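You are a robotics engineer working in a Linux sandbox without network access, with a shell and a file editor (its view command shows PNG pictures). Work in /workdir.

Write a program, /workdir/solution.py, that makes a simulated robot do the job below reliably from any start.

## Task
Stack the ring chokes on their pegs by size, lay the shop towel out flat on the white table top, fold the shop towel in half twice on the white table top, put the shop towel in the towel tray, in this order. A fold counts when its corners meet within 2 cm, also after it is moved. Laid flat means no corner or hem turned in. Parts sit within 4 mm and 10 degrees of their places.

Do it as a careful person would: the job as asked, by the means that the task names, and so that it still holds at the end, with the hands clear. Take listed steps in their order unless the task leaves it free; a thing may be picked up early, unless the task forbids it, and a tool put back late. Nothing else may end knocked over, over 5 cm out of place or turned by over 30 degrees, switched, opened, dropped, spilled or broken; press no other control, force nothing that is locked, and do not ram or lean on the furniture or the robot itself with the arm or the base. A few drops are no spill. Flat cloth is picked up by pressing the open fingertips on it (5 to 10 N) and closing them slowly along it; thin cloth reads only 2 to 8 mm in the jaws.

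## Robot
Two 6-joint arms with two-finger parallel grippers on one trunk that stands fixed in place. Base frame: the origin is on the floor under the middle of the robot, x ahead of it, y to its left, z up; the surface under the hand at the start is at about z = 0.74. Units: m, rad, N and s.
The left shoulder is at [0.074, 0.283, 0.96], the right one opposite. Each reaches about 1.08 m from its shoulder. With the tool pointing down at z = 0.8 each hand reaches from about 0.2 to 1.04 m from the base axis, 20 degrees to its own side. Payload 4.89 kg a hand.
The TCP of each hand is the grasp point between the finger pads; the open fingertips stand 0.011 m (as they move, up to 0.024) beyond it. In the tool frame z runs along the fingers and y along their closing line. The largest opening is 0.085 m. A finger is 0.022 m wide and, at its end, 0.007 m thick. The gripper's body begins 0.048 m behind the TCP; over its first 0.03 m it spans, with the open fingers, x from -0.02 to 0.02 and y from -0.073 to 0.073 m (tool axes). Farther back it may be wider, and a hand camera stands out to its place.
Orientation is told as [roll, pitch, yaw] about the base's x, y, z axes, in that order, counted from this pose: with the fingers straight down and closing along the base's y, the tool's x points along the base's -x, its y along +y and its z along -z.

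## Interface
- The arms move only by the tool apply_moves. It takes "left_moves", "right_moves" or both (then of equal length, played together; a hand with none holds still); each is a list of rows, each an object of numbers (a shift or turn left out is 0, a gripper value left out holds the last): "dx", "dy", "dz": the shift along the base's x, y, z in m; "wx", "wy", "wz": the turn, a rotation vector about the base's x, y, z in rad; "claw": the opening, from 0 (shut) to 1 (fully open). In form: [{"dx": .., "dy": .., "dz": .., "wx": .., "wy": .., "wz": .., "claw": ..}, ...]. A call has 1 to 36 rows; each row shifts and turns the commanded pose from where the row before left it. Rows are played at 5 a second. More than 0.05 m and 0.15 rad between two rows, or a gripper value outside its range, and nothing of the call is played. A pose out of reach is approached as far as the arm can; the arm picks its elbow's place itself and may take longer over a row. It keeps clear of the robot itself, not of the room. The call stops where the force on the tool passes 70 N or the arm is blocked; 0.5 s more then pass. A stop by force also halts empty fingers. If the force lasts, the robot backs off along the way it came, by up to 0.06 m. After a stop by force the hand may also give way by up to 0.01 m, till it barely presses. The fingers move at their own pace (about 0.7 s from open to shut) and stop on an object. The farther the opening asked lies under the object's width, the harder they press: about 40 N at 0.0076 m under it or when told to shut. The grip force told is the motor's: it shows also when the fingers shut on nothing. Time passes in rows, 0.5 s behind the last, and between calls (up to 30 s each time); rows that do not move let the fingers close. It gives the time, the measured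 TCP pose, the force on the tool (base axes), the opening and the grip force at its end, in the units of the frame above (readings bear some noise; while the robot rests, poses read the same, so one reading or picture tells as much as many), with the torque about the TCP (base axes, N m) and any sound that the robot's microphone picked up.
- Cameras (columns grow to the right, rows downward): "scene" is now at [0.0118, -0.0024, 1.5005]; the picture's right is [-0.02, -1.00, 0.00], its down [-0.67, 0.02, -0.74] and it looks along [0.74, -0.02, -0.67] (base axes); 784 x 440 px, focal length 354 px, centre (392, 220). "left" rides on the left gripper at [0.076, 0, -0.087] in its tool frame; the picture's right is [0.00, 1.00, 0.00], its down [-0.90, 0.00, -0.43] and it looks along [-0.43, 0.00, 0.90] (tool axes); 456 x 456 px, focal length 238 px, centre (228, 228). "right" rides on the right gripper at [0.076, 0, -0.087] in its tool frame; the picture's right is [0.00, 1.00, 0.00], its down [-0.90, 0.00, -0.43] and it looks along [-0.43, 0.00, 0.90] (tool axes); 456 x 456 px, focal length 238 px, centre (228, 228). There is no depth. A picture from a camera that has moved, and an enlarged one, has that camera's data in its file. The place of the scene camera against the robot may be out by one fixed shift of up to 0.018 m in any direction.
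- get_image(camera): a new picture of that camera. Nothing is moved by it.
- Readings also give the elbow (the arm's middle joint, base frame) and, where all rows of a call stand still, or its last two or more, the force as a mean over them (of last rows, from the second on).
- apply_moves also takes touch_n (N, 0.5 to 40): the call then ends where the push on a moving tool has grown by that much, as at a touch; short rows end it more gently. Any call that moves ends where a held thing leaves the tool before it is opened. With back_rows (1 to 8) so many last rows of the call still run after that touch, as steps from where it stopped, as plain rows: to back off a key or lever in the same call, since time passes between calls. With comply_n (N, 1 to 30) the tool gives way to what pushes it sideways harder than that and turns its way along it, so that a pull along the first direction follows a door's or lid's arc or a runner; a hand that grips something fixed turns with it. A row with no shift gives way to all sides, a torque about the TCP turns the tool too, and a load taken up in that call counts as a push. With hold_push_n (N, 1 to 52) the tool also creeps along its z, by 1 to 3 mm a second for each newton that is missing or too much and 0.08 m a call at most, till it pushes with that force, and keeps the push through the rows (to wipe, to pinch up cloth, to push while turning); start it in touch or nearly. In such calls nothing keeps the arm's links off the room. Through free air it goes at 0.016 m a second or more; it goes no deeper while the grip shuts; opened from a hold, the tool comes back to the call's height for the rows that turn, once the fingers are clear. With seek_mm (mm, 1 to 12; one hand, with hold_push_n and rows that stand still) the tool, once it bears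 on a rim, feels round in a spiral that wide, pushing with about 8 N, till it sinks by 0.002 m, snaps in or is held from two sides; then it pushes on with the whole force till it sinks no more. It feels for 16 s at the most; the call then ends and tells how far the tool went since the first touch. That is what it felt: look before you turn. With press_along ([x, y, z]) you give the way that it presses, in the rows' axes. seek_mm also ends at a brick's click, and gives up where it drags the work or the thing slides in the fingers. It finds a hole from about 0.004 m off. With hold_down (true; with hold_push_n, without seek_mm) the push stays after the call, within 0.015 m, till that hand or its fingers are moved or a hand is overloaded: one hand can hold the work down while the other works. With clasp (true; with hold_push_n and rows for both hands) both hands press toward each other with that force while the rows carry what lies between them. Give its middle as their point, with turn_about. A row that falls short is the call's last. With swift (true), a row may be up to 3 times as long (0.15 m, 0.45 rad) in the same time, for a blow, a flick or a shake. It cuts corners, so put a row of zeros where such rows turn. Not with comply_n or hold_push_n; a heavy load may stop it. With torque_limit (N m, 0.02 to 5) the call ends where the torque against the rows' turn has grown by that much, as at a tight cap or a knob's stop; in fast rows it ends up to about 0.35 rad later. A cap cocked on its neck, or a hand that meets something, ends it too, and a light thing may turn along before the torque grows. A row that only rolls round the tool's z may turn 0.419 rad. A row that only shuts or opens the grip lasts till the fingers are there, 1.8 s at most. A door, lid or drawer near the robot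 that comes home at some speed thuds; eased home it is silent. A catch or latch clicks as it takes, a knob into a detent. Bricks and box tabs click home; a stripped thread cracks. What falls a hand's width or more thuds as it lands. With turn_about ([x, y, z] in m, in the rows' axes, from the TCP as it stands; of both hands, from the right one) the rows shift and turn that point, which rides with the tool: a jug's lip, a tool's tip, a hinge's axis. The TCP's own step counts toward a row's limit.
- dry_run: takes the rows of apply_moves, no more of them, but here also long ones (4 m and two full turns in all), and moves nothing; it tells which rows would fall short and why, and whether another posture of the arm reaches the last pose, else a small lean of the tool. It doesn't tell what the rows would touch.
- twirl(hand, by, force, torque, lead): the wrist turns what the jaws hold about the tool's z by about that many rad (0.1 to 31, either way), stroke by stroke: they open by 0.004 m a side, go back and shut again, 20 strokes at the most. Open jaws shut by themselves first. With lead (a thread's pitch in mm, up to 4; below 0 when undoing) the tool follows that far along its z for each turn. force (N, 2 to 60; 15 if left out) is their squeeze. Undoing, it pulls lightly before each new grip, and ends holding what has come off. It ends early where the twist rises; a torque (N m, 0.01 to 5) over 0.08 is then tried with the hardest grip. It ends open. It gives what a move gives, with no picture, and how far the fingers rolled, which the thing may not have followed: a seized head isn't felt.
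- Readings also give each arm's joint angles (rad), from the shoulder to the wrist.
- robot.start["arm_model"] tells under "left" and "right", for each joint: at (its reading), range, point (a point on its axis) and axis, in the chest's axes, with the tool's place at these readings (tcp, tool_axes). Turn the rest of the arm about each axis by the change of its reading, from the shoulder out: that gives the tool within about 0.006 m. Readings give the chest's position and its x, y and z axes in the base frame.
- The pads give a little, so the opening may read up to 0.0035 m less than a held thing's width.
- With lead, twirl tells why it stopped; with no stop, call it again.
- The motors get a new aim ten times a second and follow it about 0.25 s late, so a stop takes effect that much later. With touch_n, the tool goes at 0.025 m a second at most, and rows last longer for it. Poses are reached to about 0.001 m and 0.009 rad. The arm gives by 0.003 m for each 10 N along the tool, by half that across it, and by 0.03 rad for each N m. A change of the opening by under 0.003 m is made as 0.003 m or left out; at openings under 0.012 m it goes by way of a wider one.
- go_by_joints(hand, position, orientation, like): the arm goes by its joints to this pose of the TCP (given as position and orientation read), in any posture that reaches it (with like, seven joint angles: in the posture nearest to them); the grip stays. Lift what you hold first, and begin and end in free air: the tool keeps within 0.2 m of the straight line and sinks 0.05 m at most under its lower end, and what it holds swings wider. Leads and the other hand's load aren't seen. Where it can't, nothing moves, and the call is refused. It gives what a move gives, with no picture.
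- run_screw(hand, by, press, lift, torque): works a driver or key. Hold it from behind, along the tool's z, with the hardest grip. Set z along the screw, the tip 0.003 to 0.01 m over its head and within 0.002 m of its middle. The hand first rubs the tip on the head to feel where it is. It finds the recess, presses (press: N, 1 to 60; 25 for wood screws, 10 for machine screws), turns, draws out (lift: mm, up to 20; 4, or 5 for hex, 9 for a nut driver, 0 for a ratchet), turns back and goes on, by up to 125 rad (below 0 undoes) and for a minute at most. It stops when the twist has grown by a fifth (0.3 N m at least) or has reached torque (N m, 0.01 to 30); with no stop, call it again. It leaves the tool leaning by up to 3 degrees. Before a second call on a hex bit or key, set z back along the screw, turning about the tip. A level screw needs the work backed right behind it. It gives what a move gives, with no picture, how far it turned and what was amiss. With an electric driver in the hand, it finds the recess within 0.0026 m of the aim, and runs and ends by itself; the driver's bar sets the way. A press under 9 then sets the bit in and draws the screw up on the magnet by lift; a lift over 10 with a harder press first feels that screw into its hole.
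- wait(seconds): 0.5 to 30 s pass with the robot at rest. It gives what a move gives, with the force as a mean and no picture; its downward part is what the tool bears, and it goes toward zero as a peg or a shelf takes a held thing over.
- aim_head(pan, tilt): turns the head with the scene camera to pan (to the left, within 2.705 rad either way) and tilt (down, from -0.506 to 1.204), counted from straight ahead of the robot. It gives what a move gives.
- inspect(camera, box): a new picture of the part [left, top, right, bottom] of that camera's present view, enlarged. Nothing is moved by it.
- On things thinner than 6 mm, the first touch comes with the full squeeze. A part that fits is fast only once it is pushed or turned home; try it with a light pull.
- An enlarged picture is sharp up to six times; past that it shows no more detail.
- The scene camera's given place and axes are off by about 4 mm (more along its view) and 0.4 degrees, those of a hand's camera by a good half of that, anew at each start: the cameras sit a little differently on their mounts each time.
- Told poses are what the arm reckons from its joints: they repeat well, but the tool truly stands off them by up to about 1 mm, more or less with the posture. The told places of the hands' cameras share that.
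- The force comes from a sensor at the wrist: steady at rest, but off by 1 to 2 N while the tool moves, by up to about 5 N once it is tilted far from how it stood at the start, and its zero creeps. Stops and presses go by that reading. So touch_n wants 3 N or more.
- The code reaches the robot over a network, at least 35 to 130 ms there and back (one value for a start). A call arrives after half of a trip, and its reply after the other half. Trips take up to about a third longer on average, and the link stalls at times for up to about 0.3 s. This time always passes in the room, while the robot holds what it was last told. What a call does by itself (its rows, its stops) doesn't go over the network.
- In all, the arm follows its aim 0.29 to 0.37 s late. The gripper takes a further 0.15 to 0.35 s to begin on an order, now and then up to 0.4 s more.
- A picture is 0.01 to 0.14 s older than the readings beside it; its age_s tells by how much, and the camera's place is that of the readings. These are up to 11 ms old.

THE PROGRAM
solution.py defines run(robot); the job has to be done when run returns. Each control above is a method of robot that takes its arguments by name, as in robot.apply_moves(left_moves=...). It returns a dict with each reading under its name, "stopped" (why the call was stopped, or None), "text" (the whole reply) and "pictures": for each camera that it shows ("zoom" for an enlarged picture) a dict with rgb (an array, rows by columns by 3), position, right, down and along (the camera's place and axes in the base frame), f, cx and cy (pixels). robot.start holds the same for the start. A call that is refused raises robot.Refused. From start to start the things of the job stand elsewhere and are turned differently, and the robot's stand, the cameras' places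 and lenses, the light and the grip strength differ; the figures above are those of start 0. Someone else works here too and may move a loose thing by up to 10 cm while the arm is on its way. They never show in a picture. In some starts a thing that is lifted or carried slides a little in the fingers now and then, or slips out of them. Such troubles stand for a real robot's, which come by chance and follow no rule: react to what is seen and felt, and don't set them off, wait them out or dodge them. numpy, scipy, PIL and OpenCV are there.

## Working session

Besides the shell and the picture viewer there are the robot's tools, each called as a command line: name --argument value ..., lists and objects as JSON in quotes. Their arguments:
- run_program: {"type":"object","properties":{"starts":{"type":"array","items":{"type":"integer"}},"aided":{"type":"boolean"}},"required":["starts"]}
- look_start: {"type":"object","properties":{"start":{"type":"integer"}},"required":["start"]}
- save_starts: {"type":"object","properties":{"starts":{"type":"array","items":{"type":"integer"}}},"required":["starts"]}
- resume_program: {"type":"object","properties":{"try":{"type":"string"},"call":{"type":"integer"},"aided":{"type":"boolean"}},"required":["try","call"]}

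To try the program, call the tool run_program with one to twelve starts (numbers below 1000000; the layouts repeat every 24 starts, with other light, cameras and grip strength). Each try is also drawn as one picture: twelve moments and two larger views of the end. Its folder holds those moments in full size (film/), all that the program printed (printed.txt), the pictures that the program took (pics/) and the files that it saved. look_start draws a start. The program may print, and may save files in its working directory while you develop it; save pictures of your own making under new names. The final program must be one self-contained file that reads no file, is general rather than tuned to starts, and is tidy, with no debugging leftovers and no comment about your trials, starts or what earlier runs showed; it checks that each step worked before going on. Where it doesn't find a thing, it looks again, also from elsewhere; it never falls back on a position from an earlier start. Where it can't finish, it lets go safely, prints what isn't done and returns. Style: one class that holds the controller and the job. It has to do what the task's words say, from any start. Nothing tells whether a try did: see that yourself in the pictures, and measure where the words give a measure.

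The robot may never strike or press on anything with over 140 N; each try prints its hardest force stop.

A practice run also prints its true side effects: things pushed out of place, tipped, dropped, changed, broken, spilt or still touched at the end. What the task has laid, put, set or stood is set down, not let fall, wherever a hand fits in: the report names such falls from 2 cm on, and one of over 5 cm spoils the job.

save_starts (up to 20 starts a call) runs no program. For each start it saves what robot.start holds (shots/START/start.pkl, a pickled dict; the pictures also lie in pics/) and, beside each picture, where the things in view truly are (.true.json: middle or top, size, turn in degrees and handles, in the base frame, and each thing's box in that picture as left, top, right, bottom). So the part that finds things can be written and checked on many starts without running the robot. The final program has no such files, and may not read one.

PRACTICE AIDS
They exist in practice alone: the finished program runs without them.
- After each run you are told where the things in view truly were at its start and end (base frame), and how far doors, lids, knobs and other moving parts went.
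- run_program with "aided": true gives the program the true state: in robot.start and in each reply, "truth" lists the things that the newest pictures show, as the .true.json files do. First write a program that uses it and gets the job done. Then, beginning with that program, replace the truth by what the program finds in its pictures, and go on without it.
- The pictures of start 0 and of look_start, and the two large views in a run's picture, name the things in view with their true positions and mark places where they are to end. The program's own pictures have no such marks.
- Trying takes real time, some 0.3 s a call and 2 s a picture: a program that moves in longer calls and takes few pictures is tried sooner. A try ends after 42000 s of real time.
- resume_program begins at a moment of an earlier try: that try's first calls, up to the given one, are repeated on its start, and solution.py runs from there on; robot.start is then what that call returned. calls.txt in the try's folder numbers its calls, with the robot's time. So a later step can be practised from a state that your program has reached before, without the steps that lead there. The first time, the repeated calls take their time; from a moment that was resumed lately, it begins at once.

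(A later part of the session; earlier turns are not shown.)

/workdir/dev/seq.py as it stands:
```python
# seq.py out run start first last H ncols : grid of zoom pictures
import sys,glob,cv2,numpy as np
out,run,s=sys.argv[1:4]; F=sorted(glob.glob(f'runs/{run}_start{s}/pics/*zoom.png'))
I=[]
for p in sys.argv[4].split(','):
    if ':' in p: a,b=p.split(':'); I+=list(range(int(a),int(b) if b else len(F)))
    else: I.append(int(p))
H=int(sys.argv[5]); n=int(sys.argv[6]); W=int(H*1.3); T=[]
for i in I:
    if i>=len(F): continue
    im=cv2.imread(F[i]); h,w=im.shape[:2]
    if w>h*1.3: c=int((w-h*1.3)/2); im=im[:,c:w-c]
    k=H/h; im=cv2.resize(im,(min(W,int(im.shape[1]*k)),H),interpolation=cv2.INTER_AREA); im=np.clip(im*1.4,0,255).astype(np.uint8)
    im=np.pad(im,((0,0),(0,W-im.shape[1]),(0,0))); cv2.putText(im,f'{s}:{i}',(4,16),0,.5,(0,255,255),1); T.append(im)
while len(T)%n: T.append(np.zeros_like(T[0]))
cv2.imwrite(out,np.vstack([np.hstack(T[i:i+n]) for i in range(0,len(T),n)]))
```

View /workdir/dev/v.png

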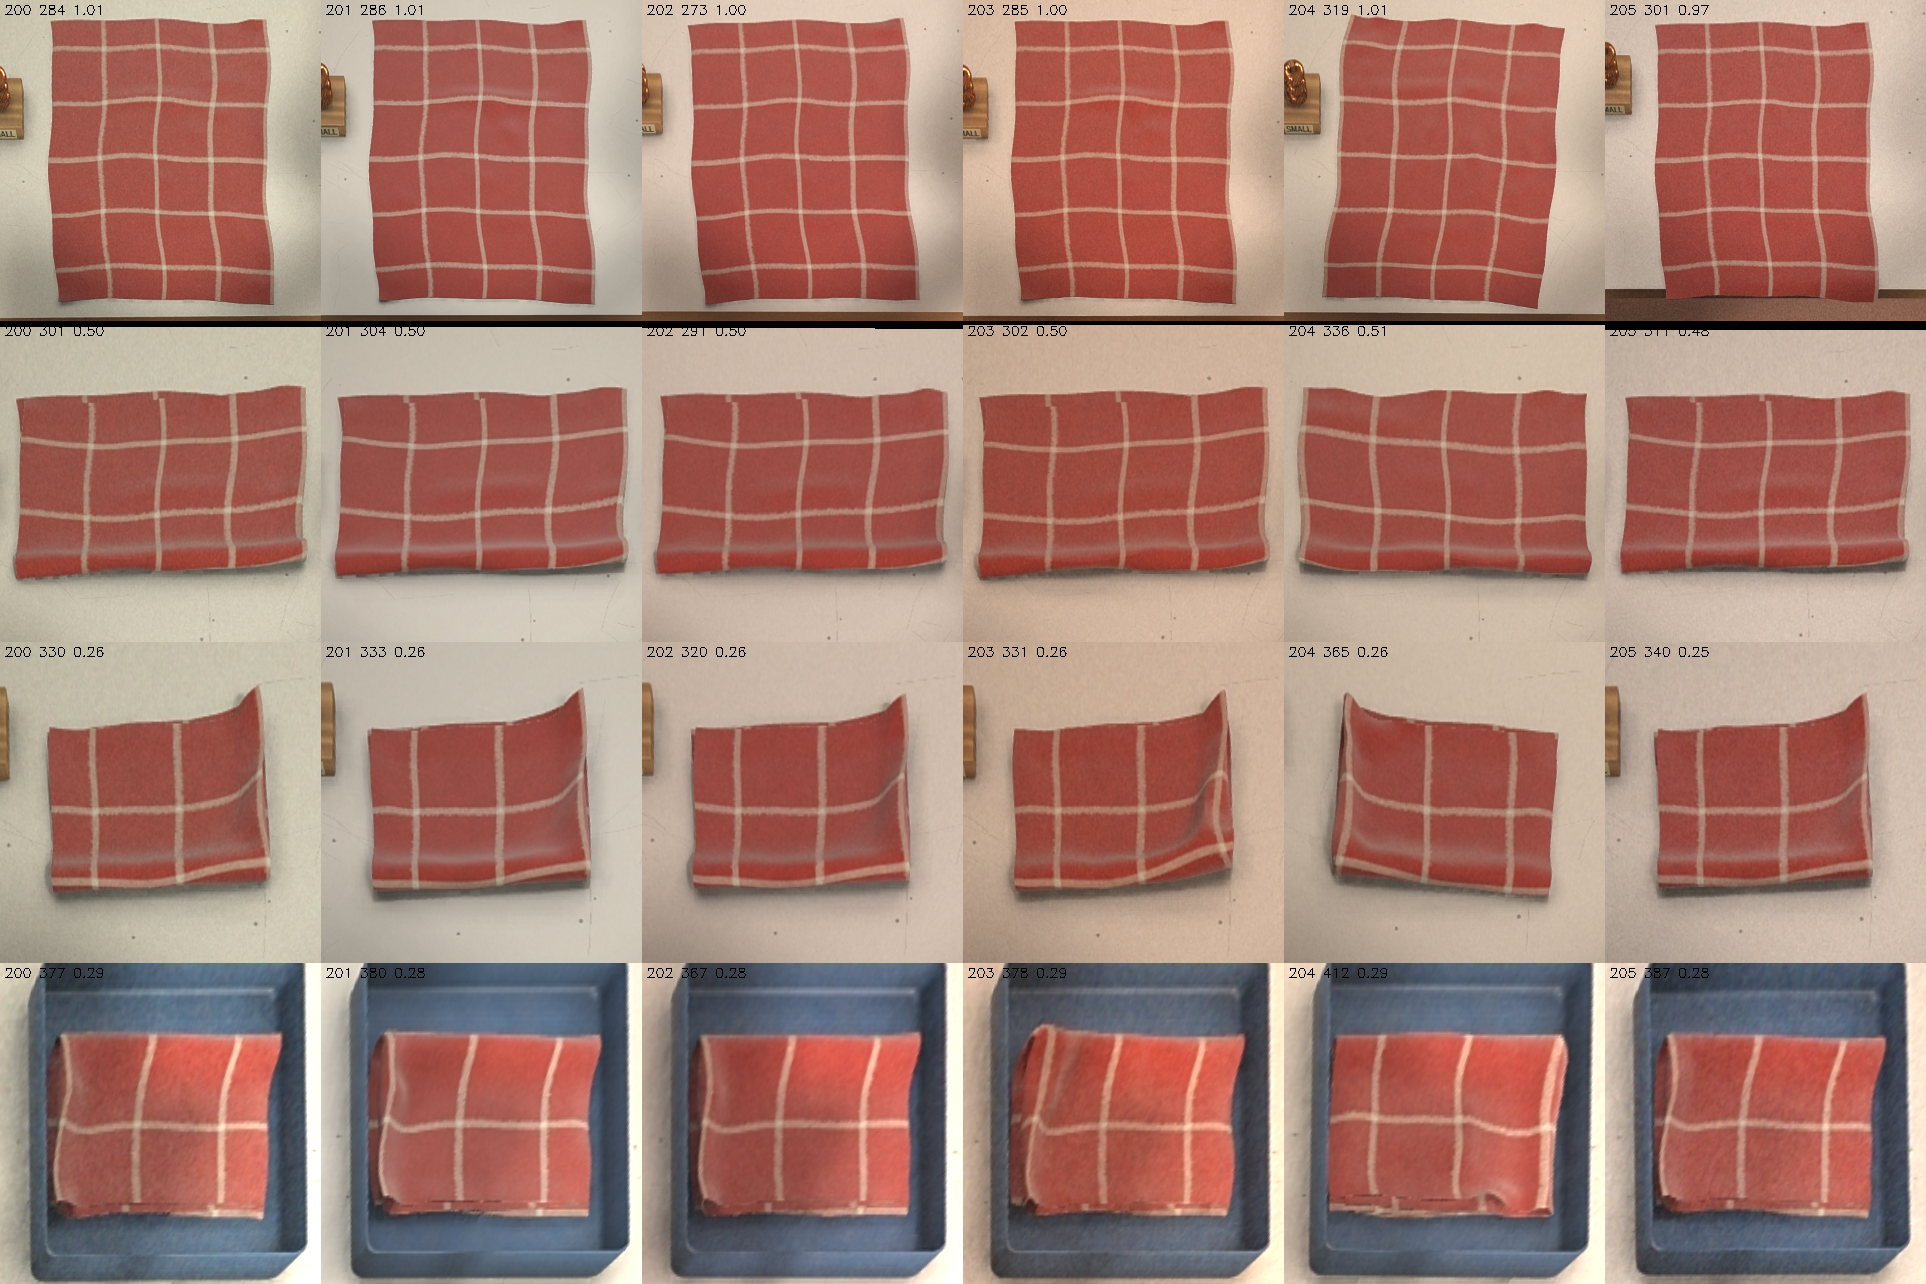

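View /workdir/dev/v2.png

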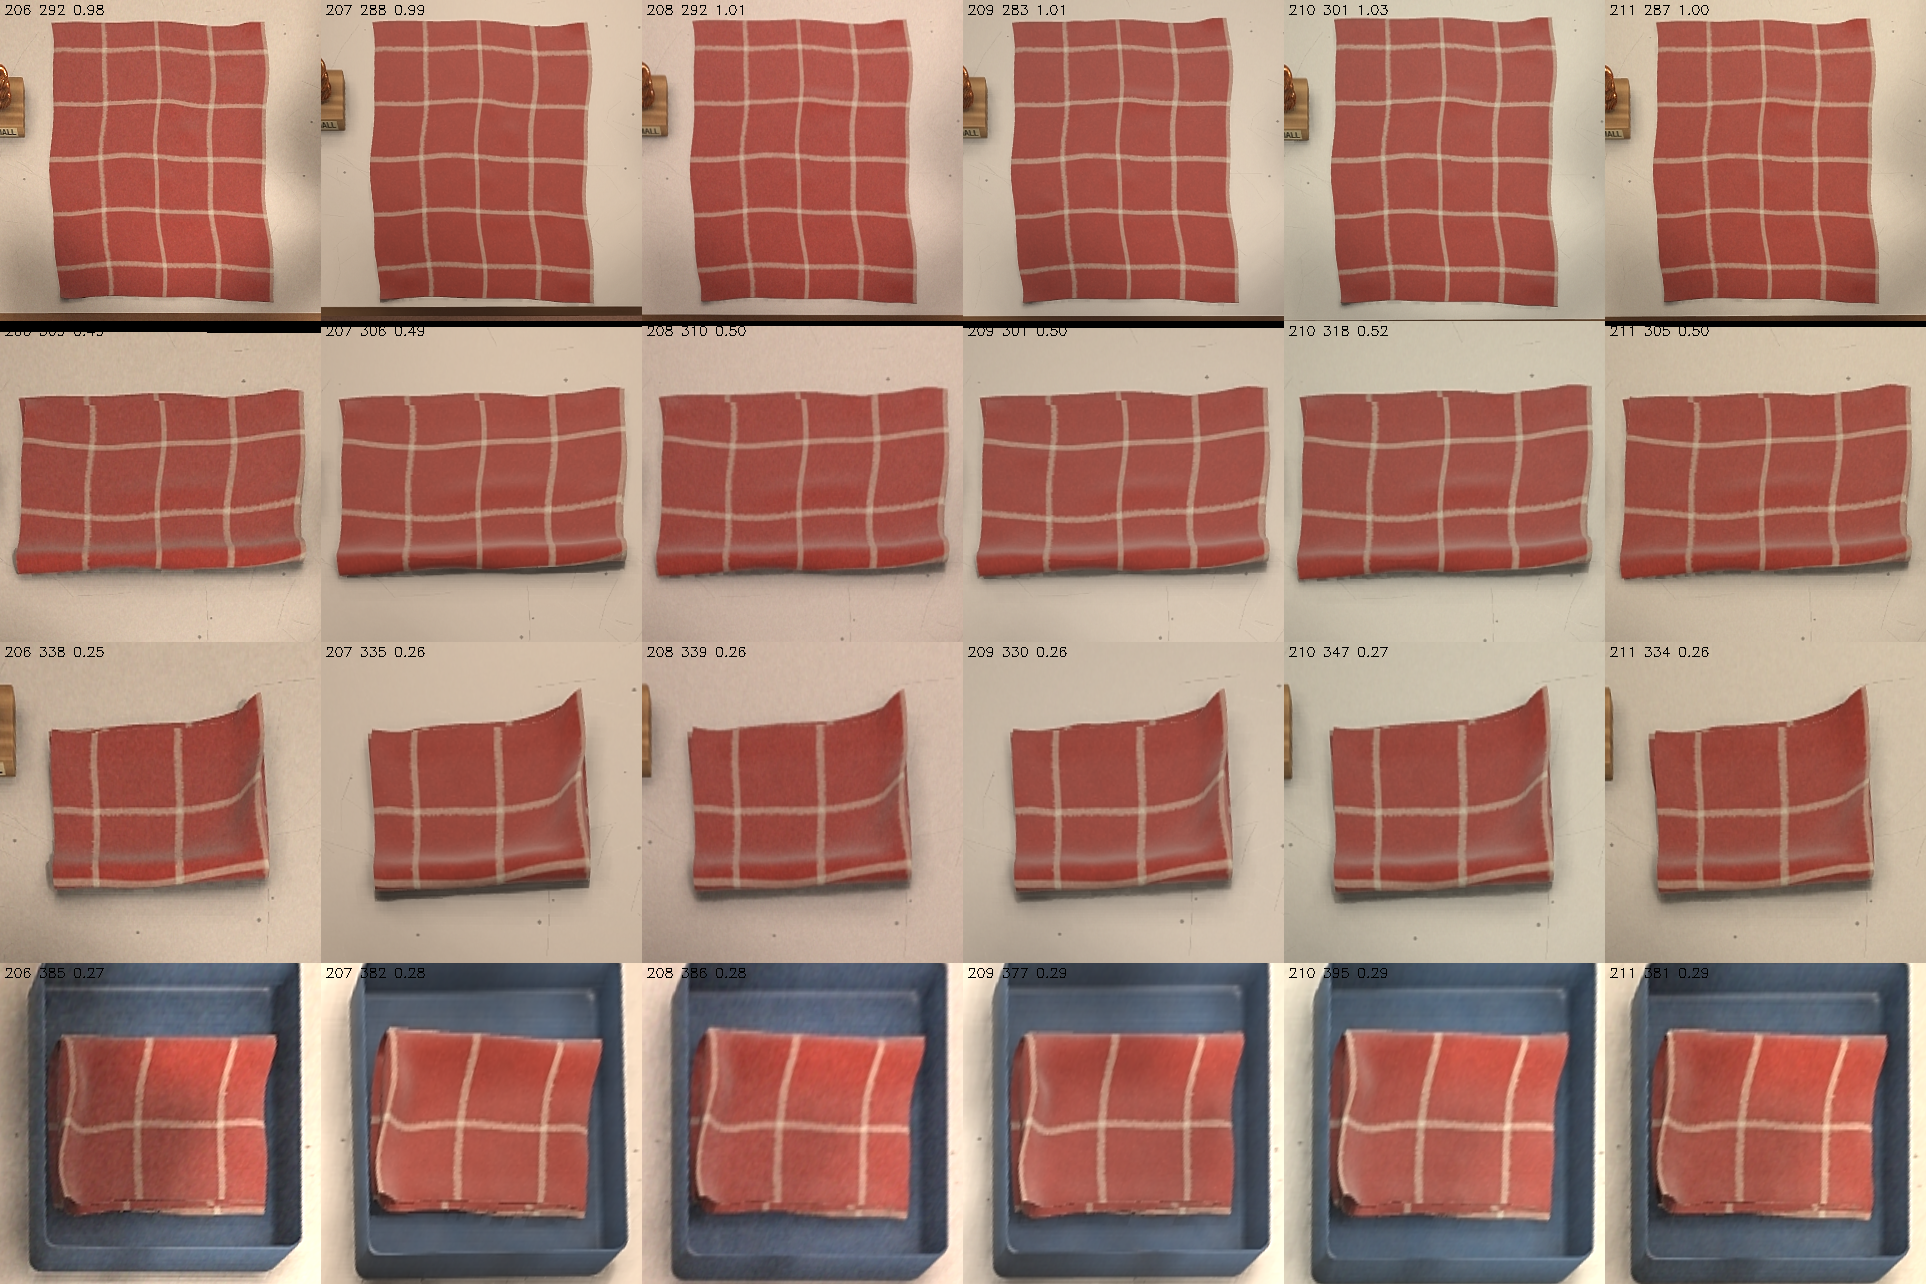

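```bash
cd /workdir; ls runs/030_start100 runs/030_start100/pics | tail -12; for f in runs/030_start*/log.txt; do tail -1 $f | cut -c1-420; done; grep -h "top_z" runs/02*/log.txt | head -0; cat dev/crop.py; cat dev/ov.py
```

```text
397_zoom.json
397_zoom.png
398_zoom.json
398_zoom.png
399_zoom.json
399_zoom.png
400_zoom.json
400_zoom.png
404_zoom.json
404_zoom.png
405_zoom.json
405_zoom.png
{'name': 'shop towel', 'centre': [0.798, -0.536, 0.749], 'corners': [[0.881, -0.426, 0.756], [0.71, -0.422, 0.766], [0.706, -0.646, 0.746], [0.883, -0.657, 0.758]], 'top_z': 0.775, 'own_corners': [[0.706, -0.646, 0.746], [0.716, -0.645, 0.745], [0.708, -0.642, 0.749], [0.713, -0.639, 0.748]], 'lies_open': 0.26}
{'name': 'shop towel', 'centre': [0.801, -0.541, 0.748], 'corners': [[0.717, -0.424, 0.769], [0.709, -0.652, 0.746], [0.885, -0.662, 0.758], [0.892, -0.433, 0.763]], 'top_z': 0.769, 'own_corners': [[0.709, -0.652, 0.746], [0.716, -0.646, 0.745], [0.708, -0.645, 0.75], [0.711, -0.641, 0.748]], 'lies_open': 0.27}
{'name': 'shop towel', 'centre': [0.794, -0.537, 0.748], 'corners': [[0.885, -0.426, 0.759], [0.709, -0.42, 0.767], [0.701, -0.649, 0.746], [0.881, -0.656, 0.756]], 'top_z': 0.767, 'own_corners': [[0.701, -0.649, 0.746], [0.711, -0.646, 0.745], [0.706, -0.643, 0.751], [0.707, -0.641, 0.75]], 'lies_open': 0.26}
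{'name': 'shop towel', 'centre': [0.798, -0.54, 0.748], 'corners': [[0.881, -0.42, 0.756], [0.704, -0.434, 0.766], [0.707, -0.659, 0.746], [0.893, -0.648, 0.749]], 'top_z': 0.766, 'own_corners': [[0.707, -0.659, 0.746], [0.718, -0.648, 0.745], [0.726, -0.654, 0.75], [0.727, -0.658, 0.749]], 'lies_open': 0.26}
{'name': 'shop towel', 'centre': [0.79, -0.543, 0.748], 'corners': [[0.878, -0.431, 0.76], [0.702, -0.426, 0.764], [0.699, -0.655, 0.746], [0.877, -0.661, 0.758]], 'top_z': 0.766, 'own_corners': [[0.699, -0.655, 0.746], [0.709, -0.653, 0.745], [0.702, -0.651, 0.75], [0.704, -0.648, 0.749]], 'lies_open': 0.28}
{'name': 'shop towel', 'centre': [0.794, -0.545, 0.748], 'corners': [[0.875, -0.427, 0.761], [0.699, -0.437, 0.769], [0.706, -0.665, 0.745], [0.887, -0.656, 0.754]], 'top_z': 0.769, 'own_corners': [[0.706, -0.665, 0.745], [0.714, -0.65, 0.745], [0.713, -0.656, 0.75], [0.714, -0.66, 0.749]], 'lies_open': 0.26}
{'name': 'shop towel', 'centre': [0.799, -0.537, 0.748], 'corners': [[0.887, -0.425, 0.745], [0.711, -0.417, 0.759], [0.704, -0.649, 0.746], [0.885, -0.655, 0.757]], 'top_z': 0.765, 'own_corners': [[0.704, -0.649, 0.746], [0.715, -0.643, 0.745], [0.709, -0.642, 0.751], [0.71, -0.644, 0.749]], 'lies_open': 0.27}
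{'name': 'shop towel', 'centre': [0.797, -0.488, 0.748], 'corners': [[0.882, -0.372, 0.757], [0.706, -0.371, 0.76], [0.708, -0.604, 0.745], [0.888, -0.602, 0.758]], 'top_z': 0.764, 'own_corners': [[0.708, -0.604, 0.745], [0.719, -0.6, 0.745], [0.713, -0.596, 0.749], [0.714, -0.596, 0.748]], 'lies_open': 0.26}
{'name': 'shop towel', 'centre': [0.794, -0.543, 0.748], 'corners': [[0.71, -0.421, 0.761], [0.701, -0.657, 0.746], [0.88, -0.661, 0.757], [0.886, -0.432, 0.756]], 'top_z': 0.764, 'own_corners': [[0.701, -0.657, 0.746], [0.711, -0.652, 0.745], [0.704, -0.646, 0.75], [0.706, -0.648, 0.749]], 'lies_open': 0.27}
{'name': 'shop towel', 'centre': [0.8, -0.538, 0.749], 'corners': [[0.714, -0.42, 0.764], [0.708, -0.65, 0.746], [0.883, -0.66, 0.759], [0.885, -0.431, 0.757]], 'top_z': 0.775, 'own_corners': [[0.708, -0.65, 0.746], [0.717, -0.647, 0.745], [0.707, -0.643, 0.75], [0.711, -0.639, 0.748]], 'lies_open': 0.27}
{'name': 'shop towel', 'centre': [0.797, -0.488, 0.748], 'corners': [[0.881, -0.375, 0.76], [0.708, -0.375, 0.766], [0.708, -0.604, 0.745], [0.889, -0.603, 0.754]], 'top_z': 0.768, 'own_corners': [[0.708, -0.604, 0.745], [0.717, -0.6, 0.745], [0.714, -0.599, 0.751], [0.717, -0.596, 0.75]], 'lies_open': 0.26}
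{'name': 'shop towel', 'centre': [0.795, -0.537, 0.748], 'corners': [[0.881, -0.422, 0.757], [0.705, -0.419, 0.758], [0.706, -0.654, 0.746], [0.884, -0.652, 0.76]], 'top_z': 0.764, 'own_corners': [[0.706, -0.654, 0.746], [0.719, -0.65, 0.745], [0.709, -0.644, 0.75], [0.712, -0.646, 0.749]], 'lies_open': 0.26}
# crop.py out H ncols spec... ; spec = rundir:picnumber:x,y,z:half  -> crop round a world point
import sys,cv2,json,numpy as np
out,H,n=sys.argv[1],int(sys.argv[2]),int(sys.argv[3]); T=[]
for sp in sys.argv[4:]:
    r,k,p,h=sp.split(':'); f=f'runs/{r}/pics/{int(k):03d}_zoom'; J=json.load(open(f+'.json')); im=cv2.imread(f+'.png')
    P=np.array([float(v) for v in p.split(',')])-J['position']; l=np.array([P@J['right'],P@J['down'],P@J['along']])
    c=np.array([J['cx'],J['cy']])+J['f']*l[:2]/l[2]; s=float(h)*J['f']/l[2]
    M=np.array([[H/2/s,0,H/2-c[0]*H/2/s],[0,H/2/s,H/2-c[1]*H/2/s]]); g=200/np.percentile(im,90)
    im=np.clip(cv2.warpAffine(im,M,(H,H),flags=cv2.INTER_CUBIC)*g,0,255).astype(np.uint8); cv2.putText(im,r[-2:]+':'+k,(4,16),0,.5,(255,0,0),1); T.append(im)
while len(T)%n: T.append(np.zeros_like(T[0]))
cv2.imwrite(out,np.vstack([np.hstack(T[i:i+n]) for i in range(0,len(T),n)]))
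# ov.py out run starts which(-3 fold1,-2 fold2,-1 tray) hand(0/1): hand view at 'over' and the scene after
import sys,glob,json,cv2,numpy as np,subprocess
specs=[]; S=[]; w=int(sys.argv[4]); h=int(sys.argv[5])
for s in sys.argv[3].split(','):
    r=f'{sys.argv[2]}_start{s}'; F=sorted(glob.glob(f'runs/{r}/pics/*zoom.json'),key=lambda f:int(f.split('/')[-1].split('_')[0]))
    J=[json.load(open(f)) for f in F]; K=[int(f.split('/')[-1].split('_')[0]) for f in F]
    I=[i for i in range(len(F)-2) if J[i]['position'][2]<1.4 and J[i+1]['position'][2]<1.4 and K[i+1]==K[i]+1 and J[i+2]['position'][2]>1.4 and K[i+2]==K[i]+2]; i=I[w]
    j=J[i+h]; p=np.array(j['position'])+.135*(np.array(j['along'])+np.array(j['down'])*(228-j['cy'])/j['f']+np.array(j['right'])*(228-j['cx'])/j['f'])
    specs+=[f'{r}:{K[i+h]}:{p[0]},{p[1]},{p[2]}:0.075']; S+=[f'{r}:{K[i+3]}:{(.92,.84,.8)[w]},{(-.08,-.03,-.22)[w]},0.745:0.2']
subprocess.run(['python3','dev/crop.py',sys.argv[1],'340',str(len(S))]+specs+S)
```

```bash
cd /workdir; python3 dev/seq.py dev/v.png 031 200 -12,-11,-10,-9,-8,-7,-6,-5 480 4; ls runs/031_start200/pics | grep png | tail -14 | tr '\n' ' '
```

```text
331_zoom.png 332_zoom.png 333_zoom.png 342_zoom.png 346_zoom.png 347_zoom.png 355_zoom.png 368_zoom.png 369_zoom.png 370_zoom.png 371_zoom.png 372_zoom.png 373_zoom.png 377_zoom.png 
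```

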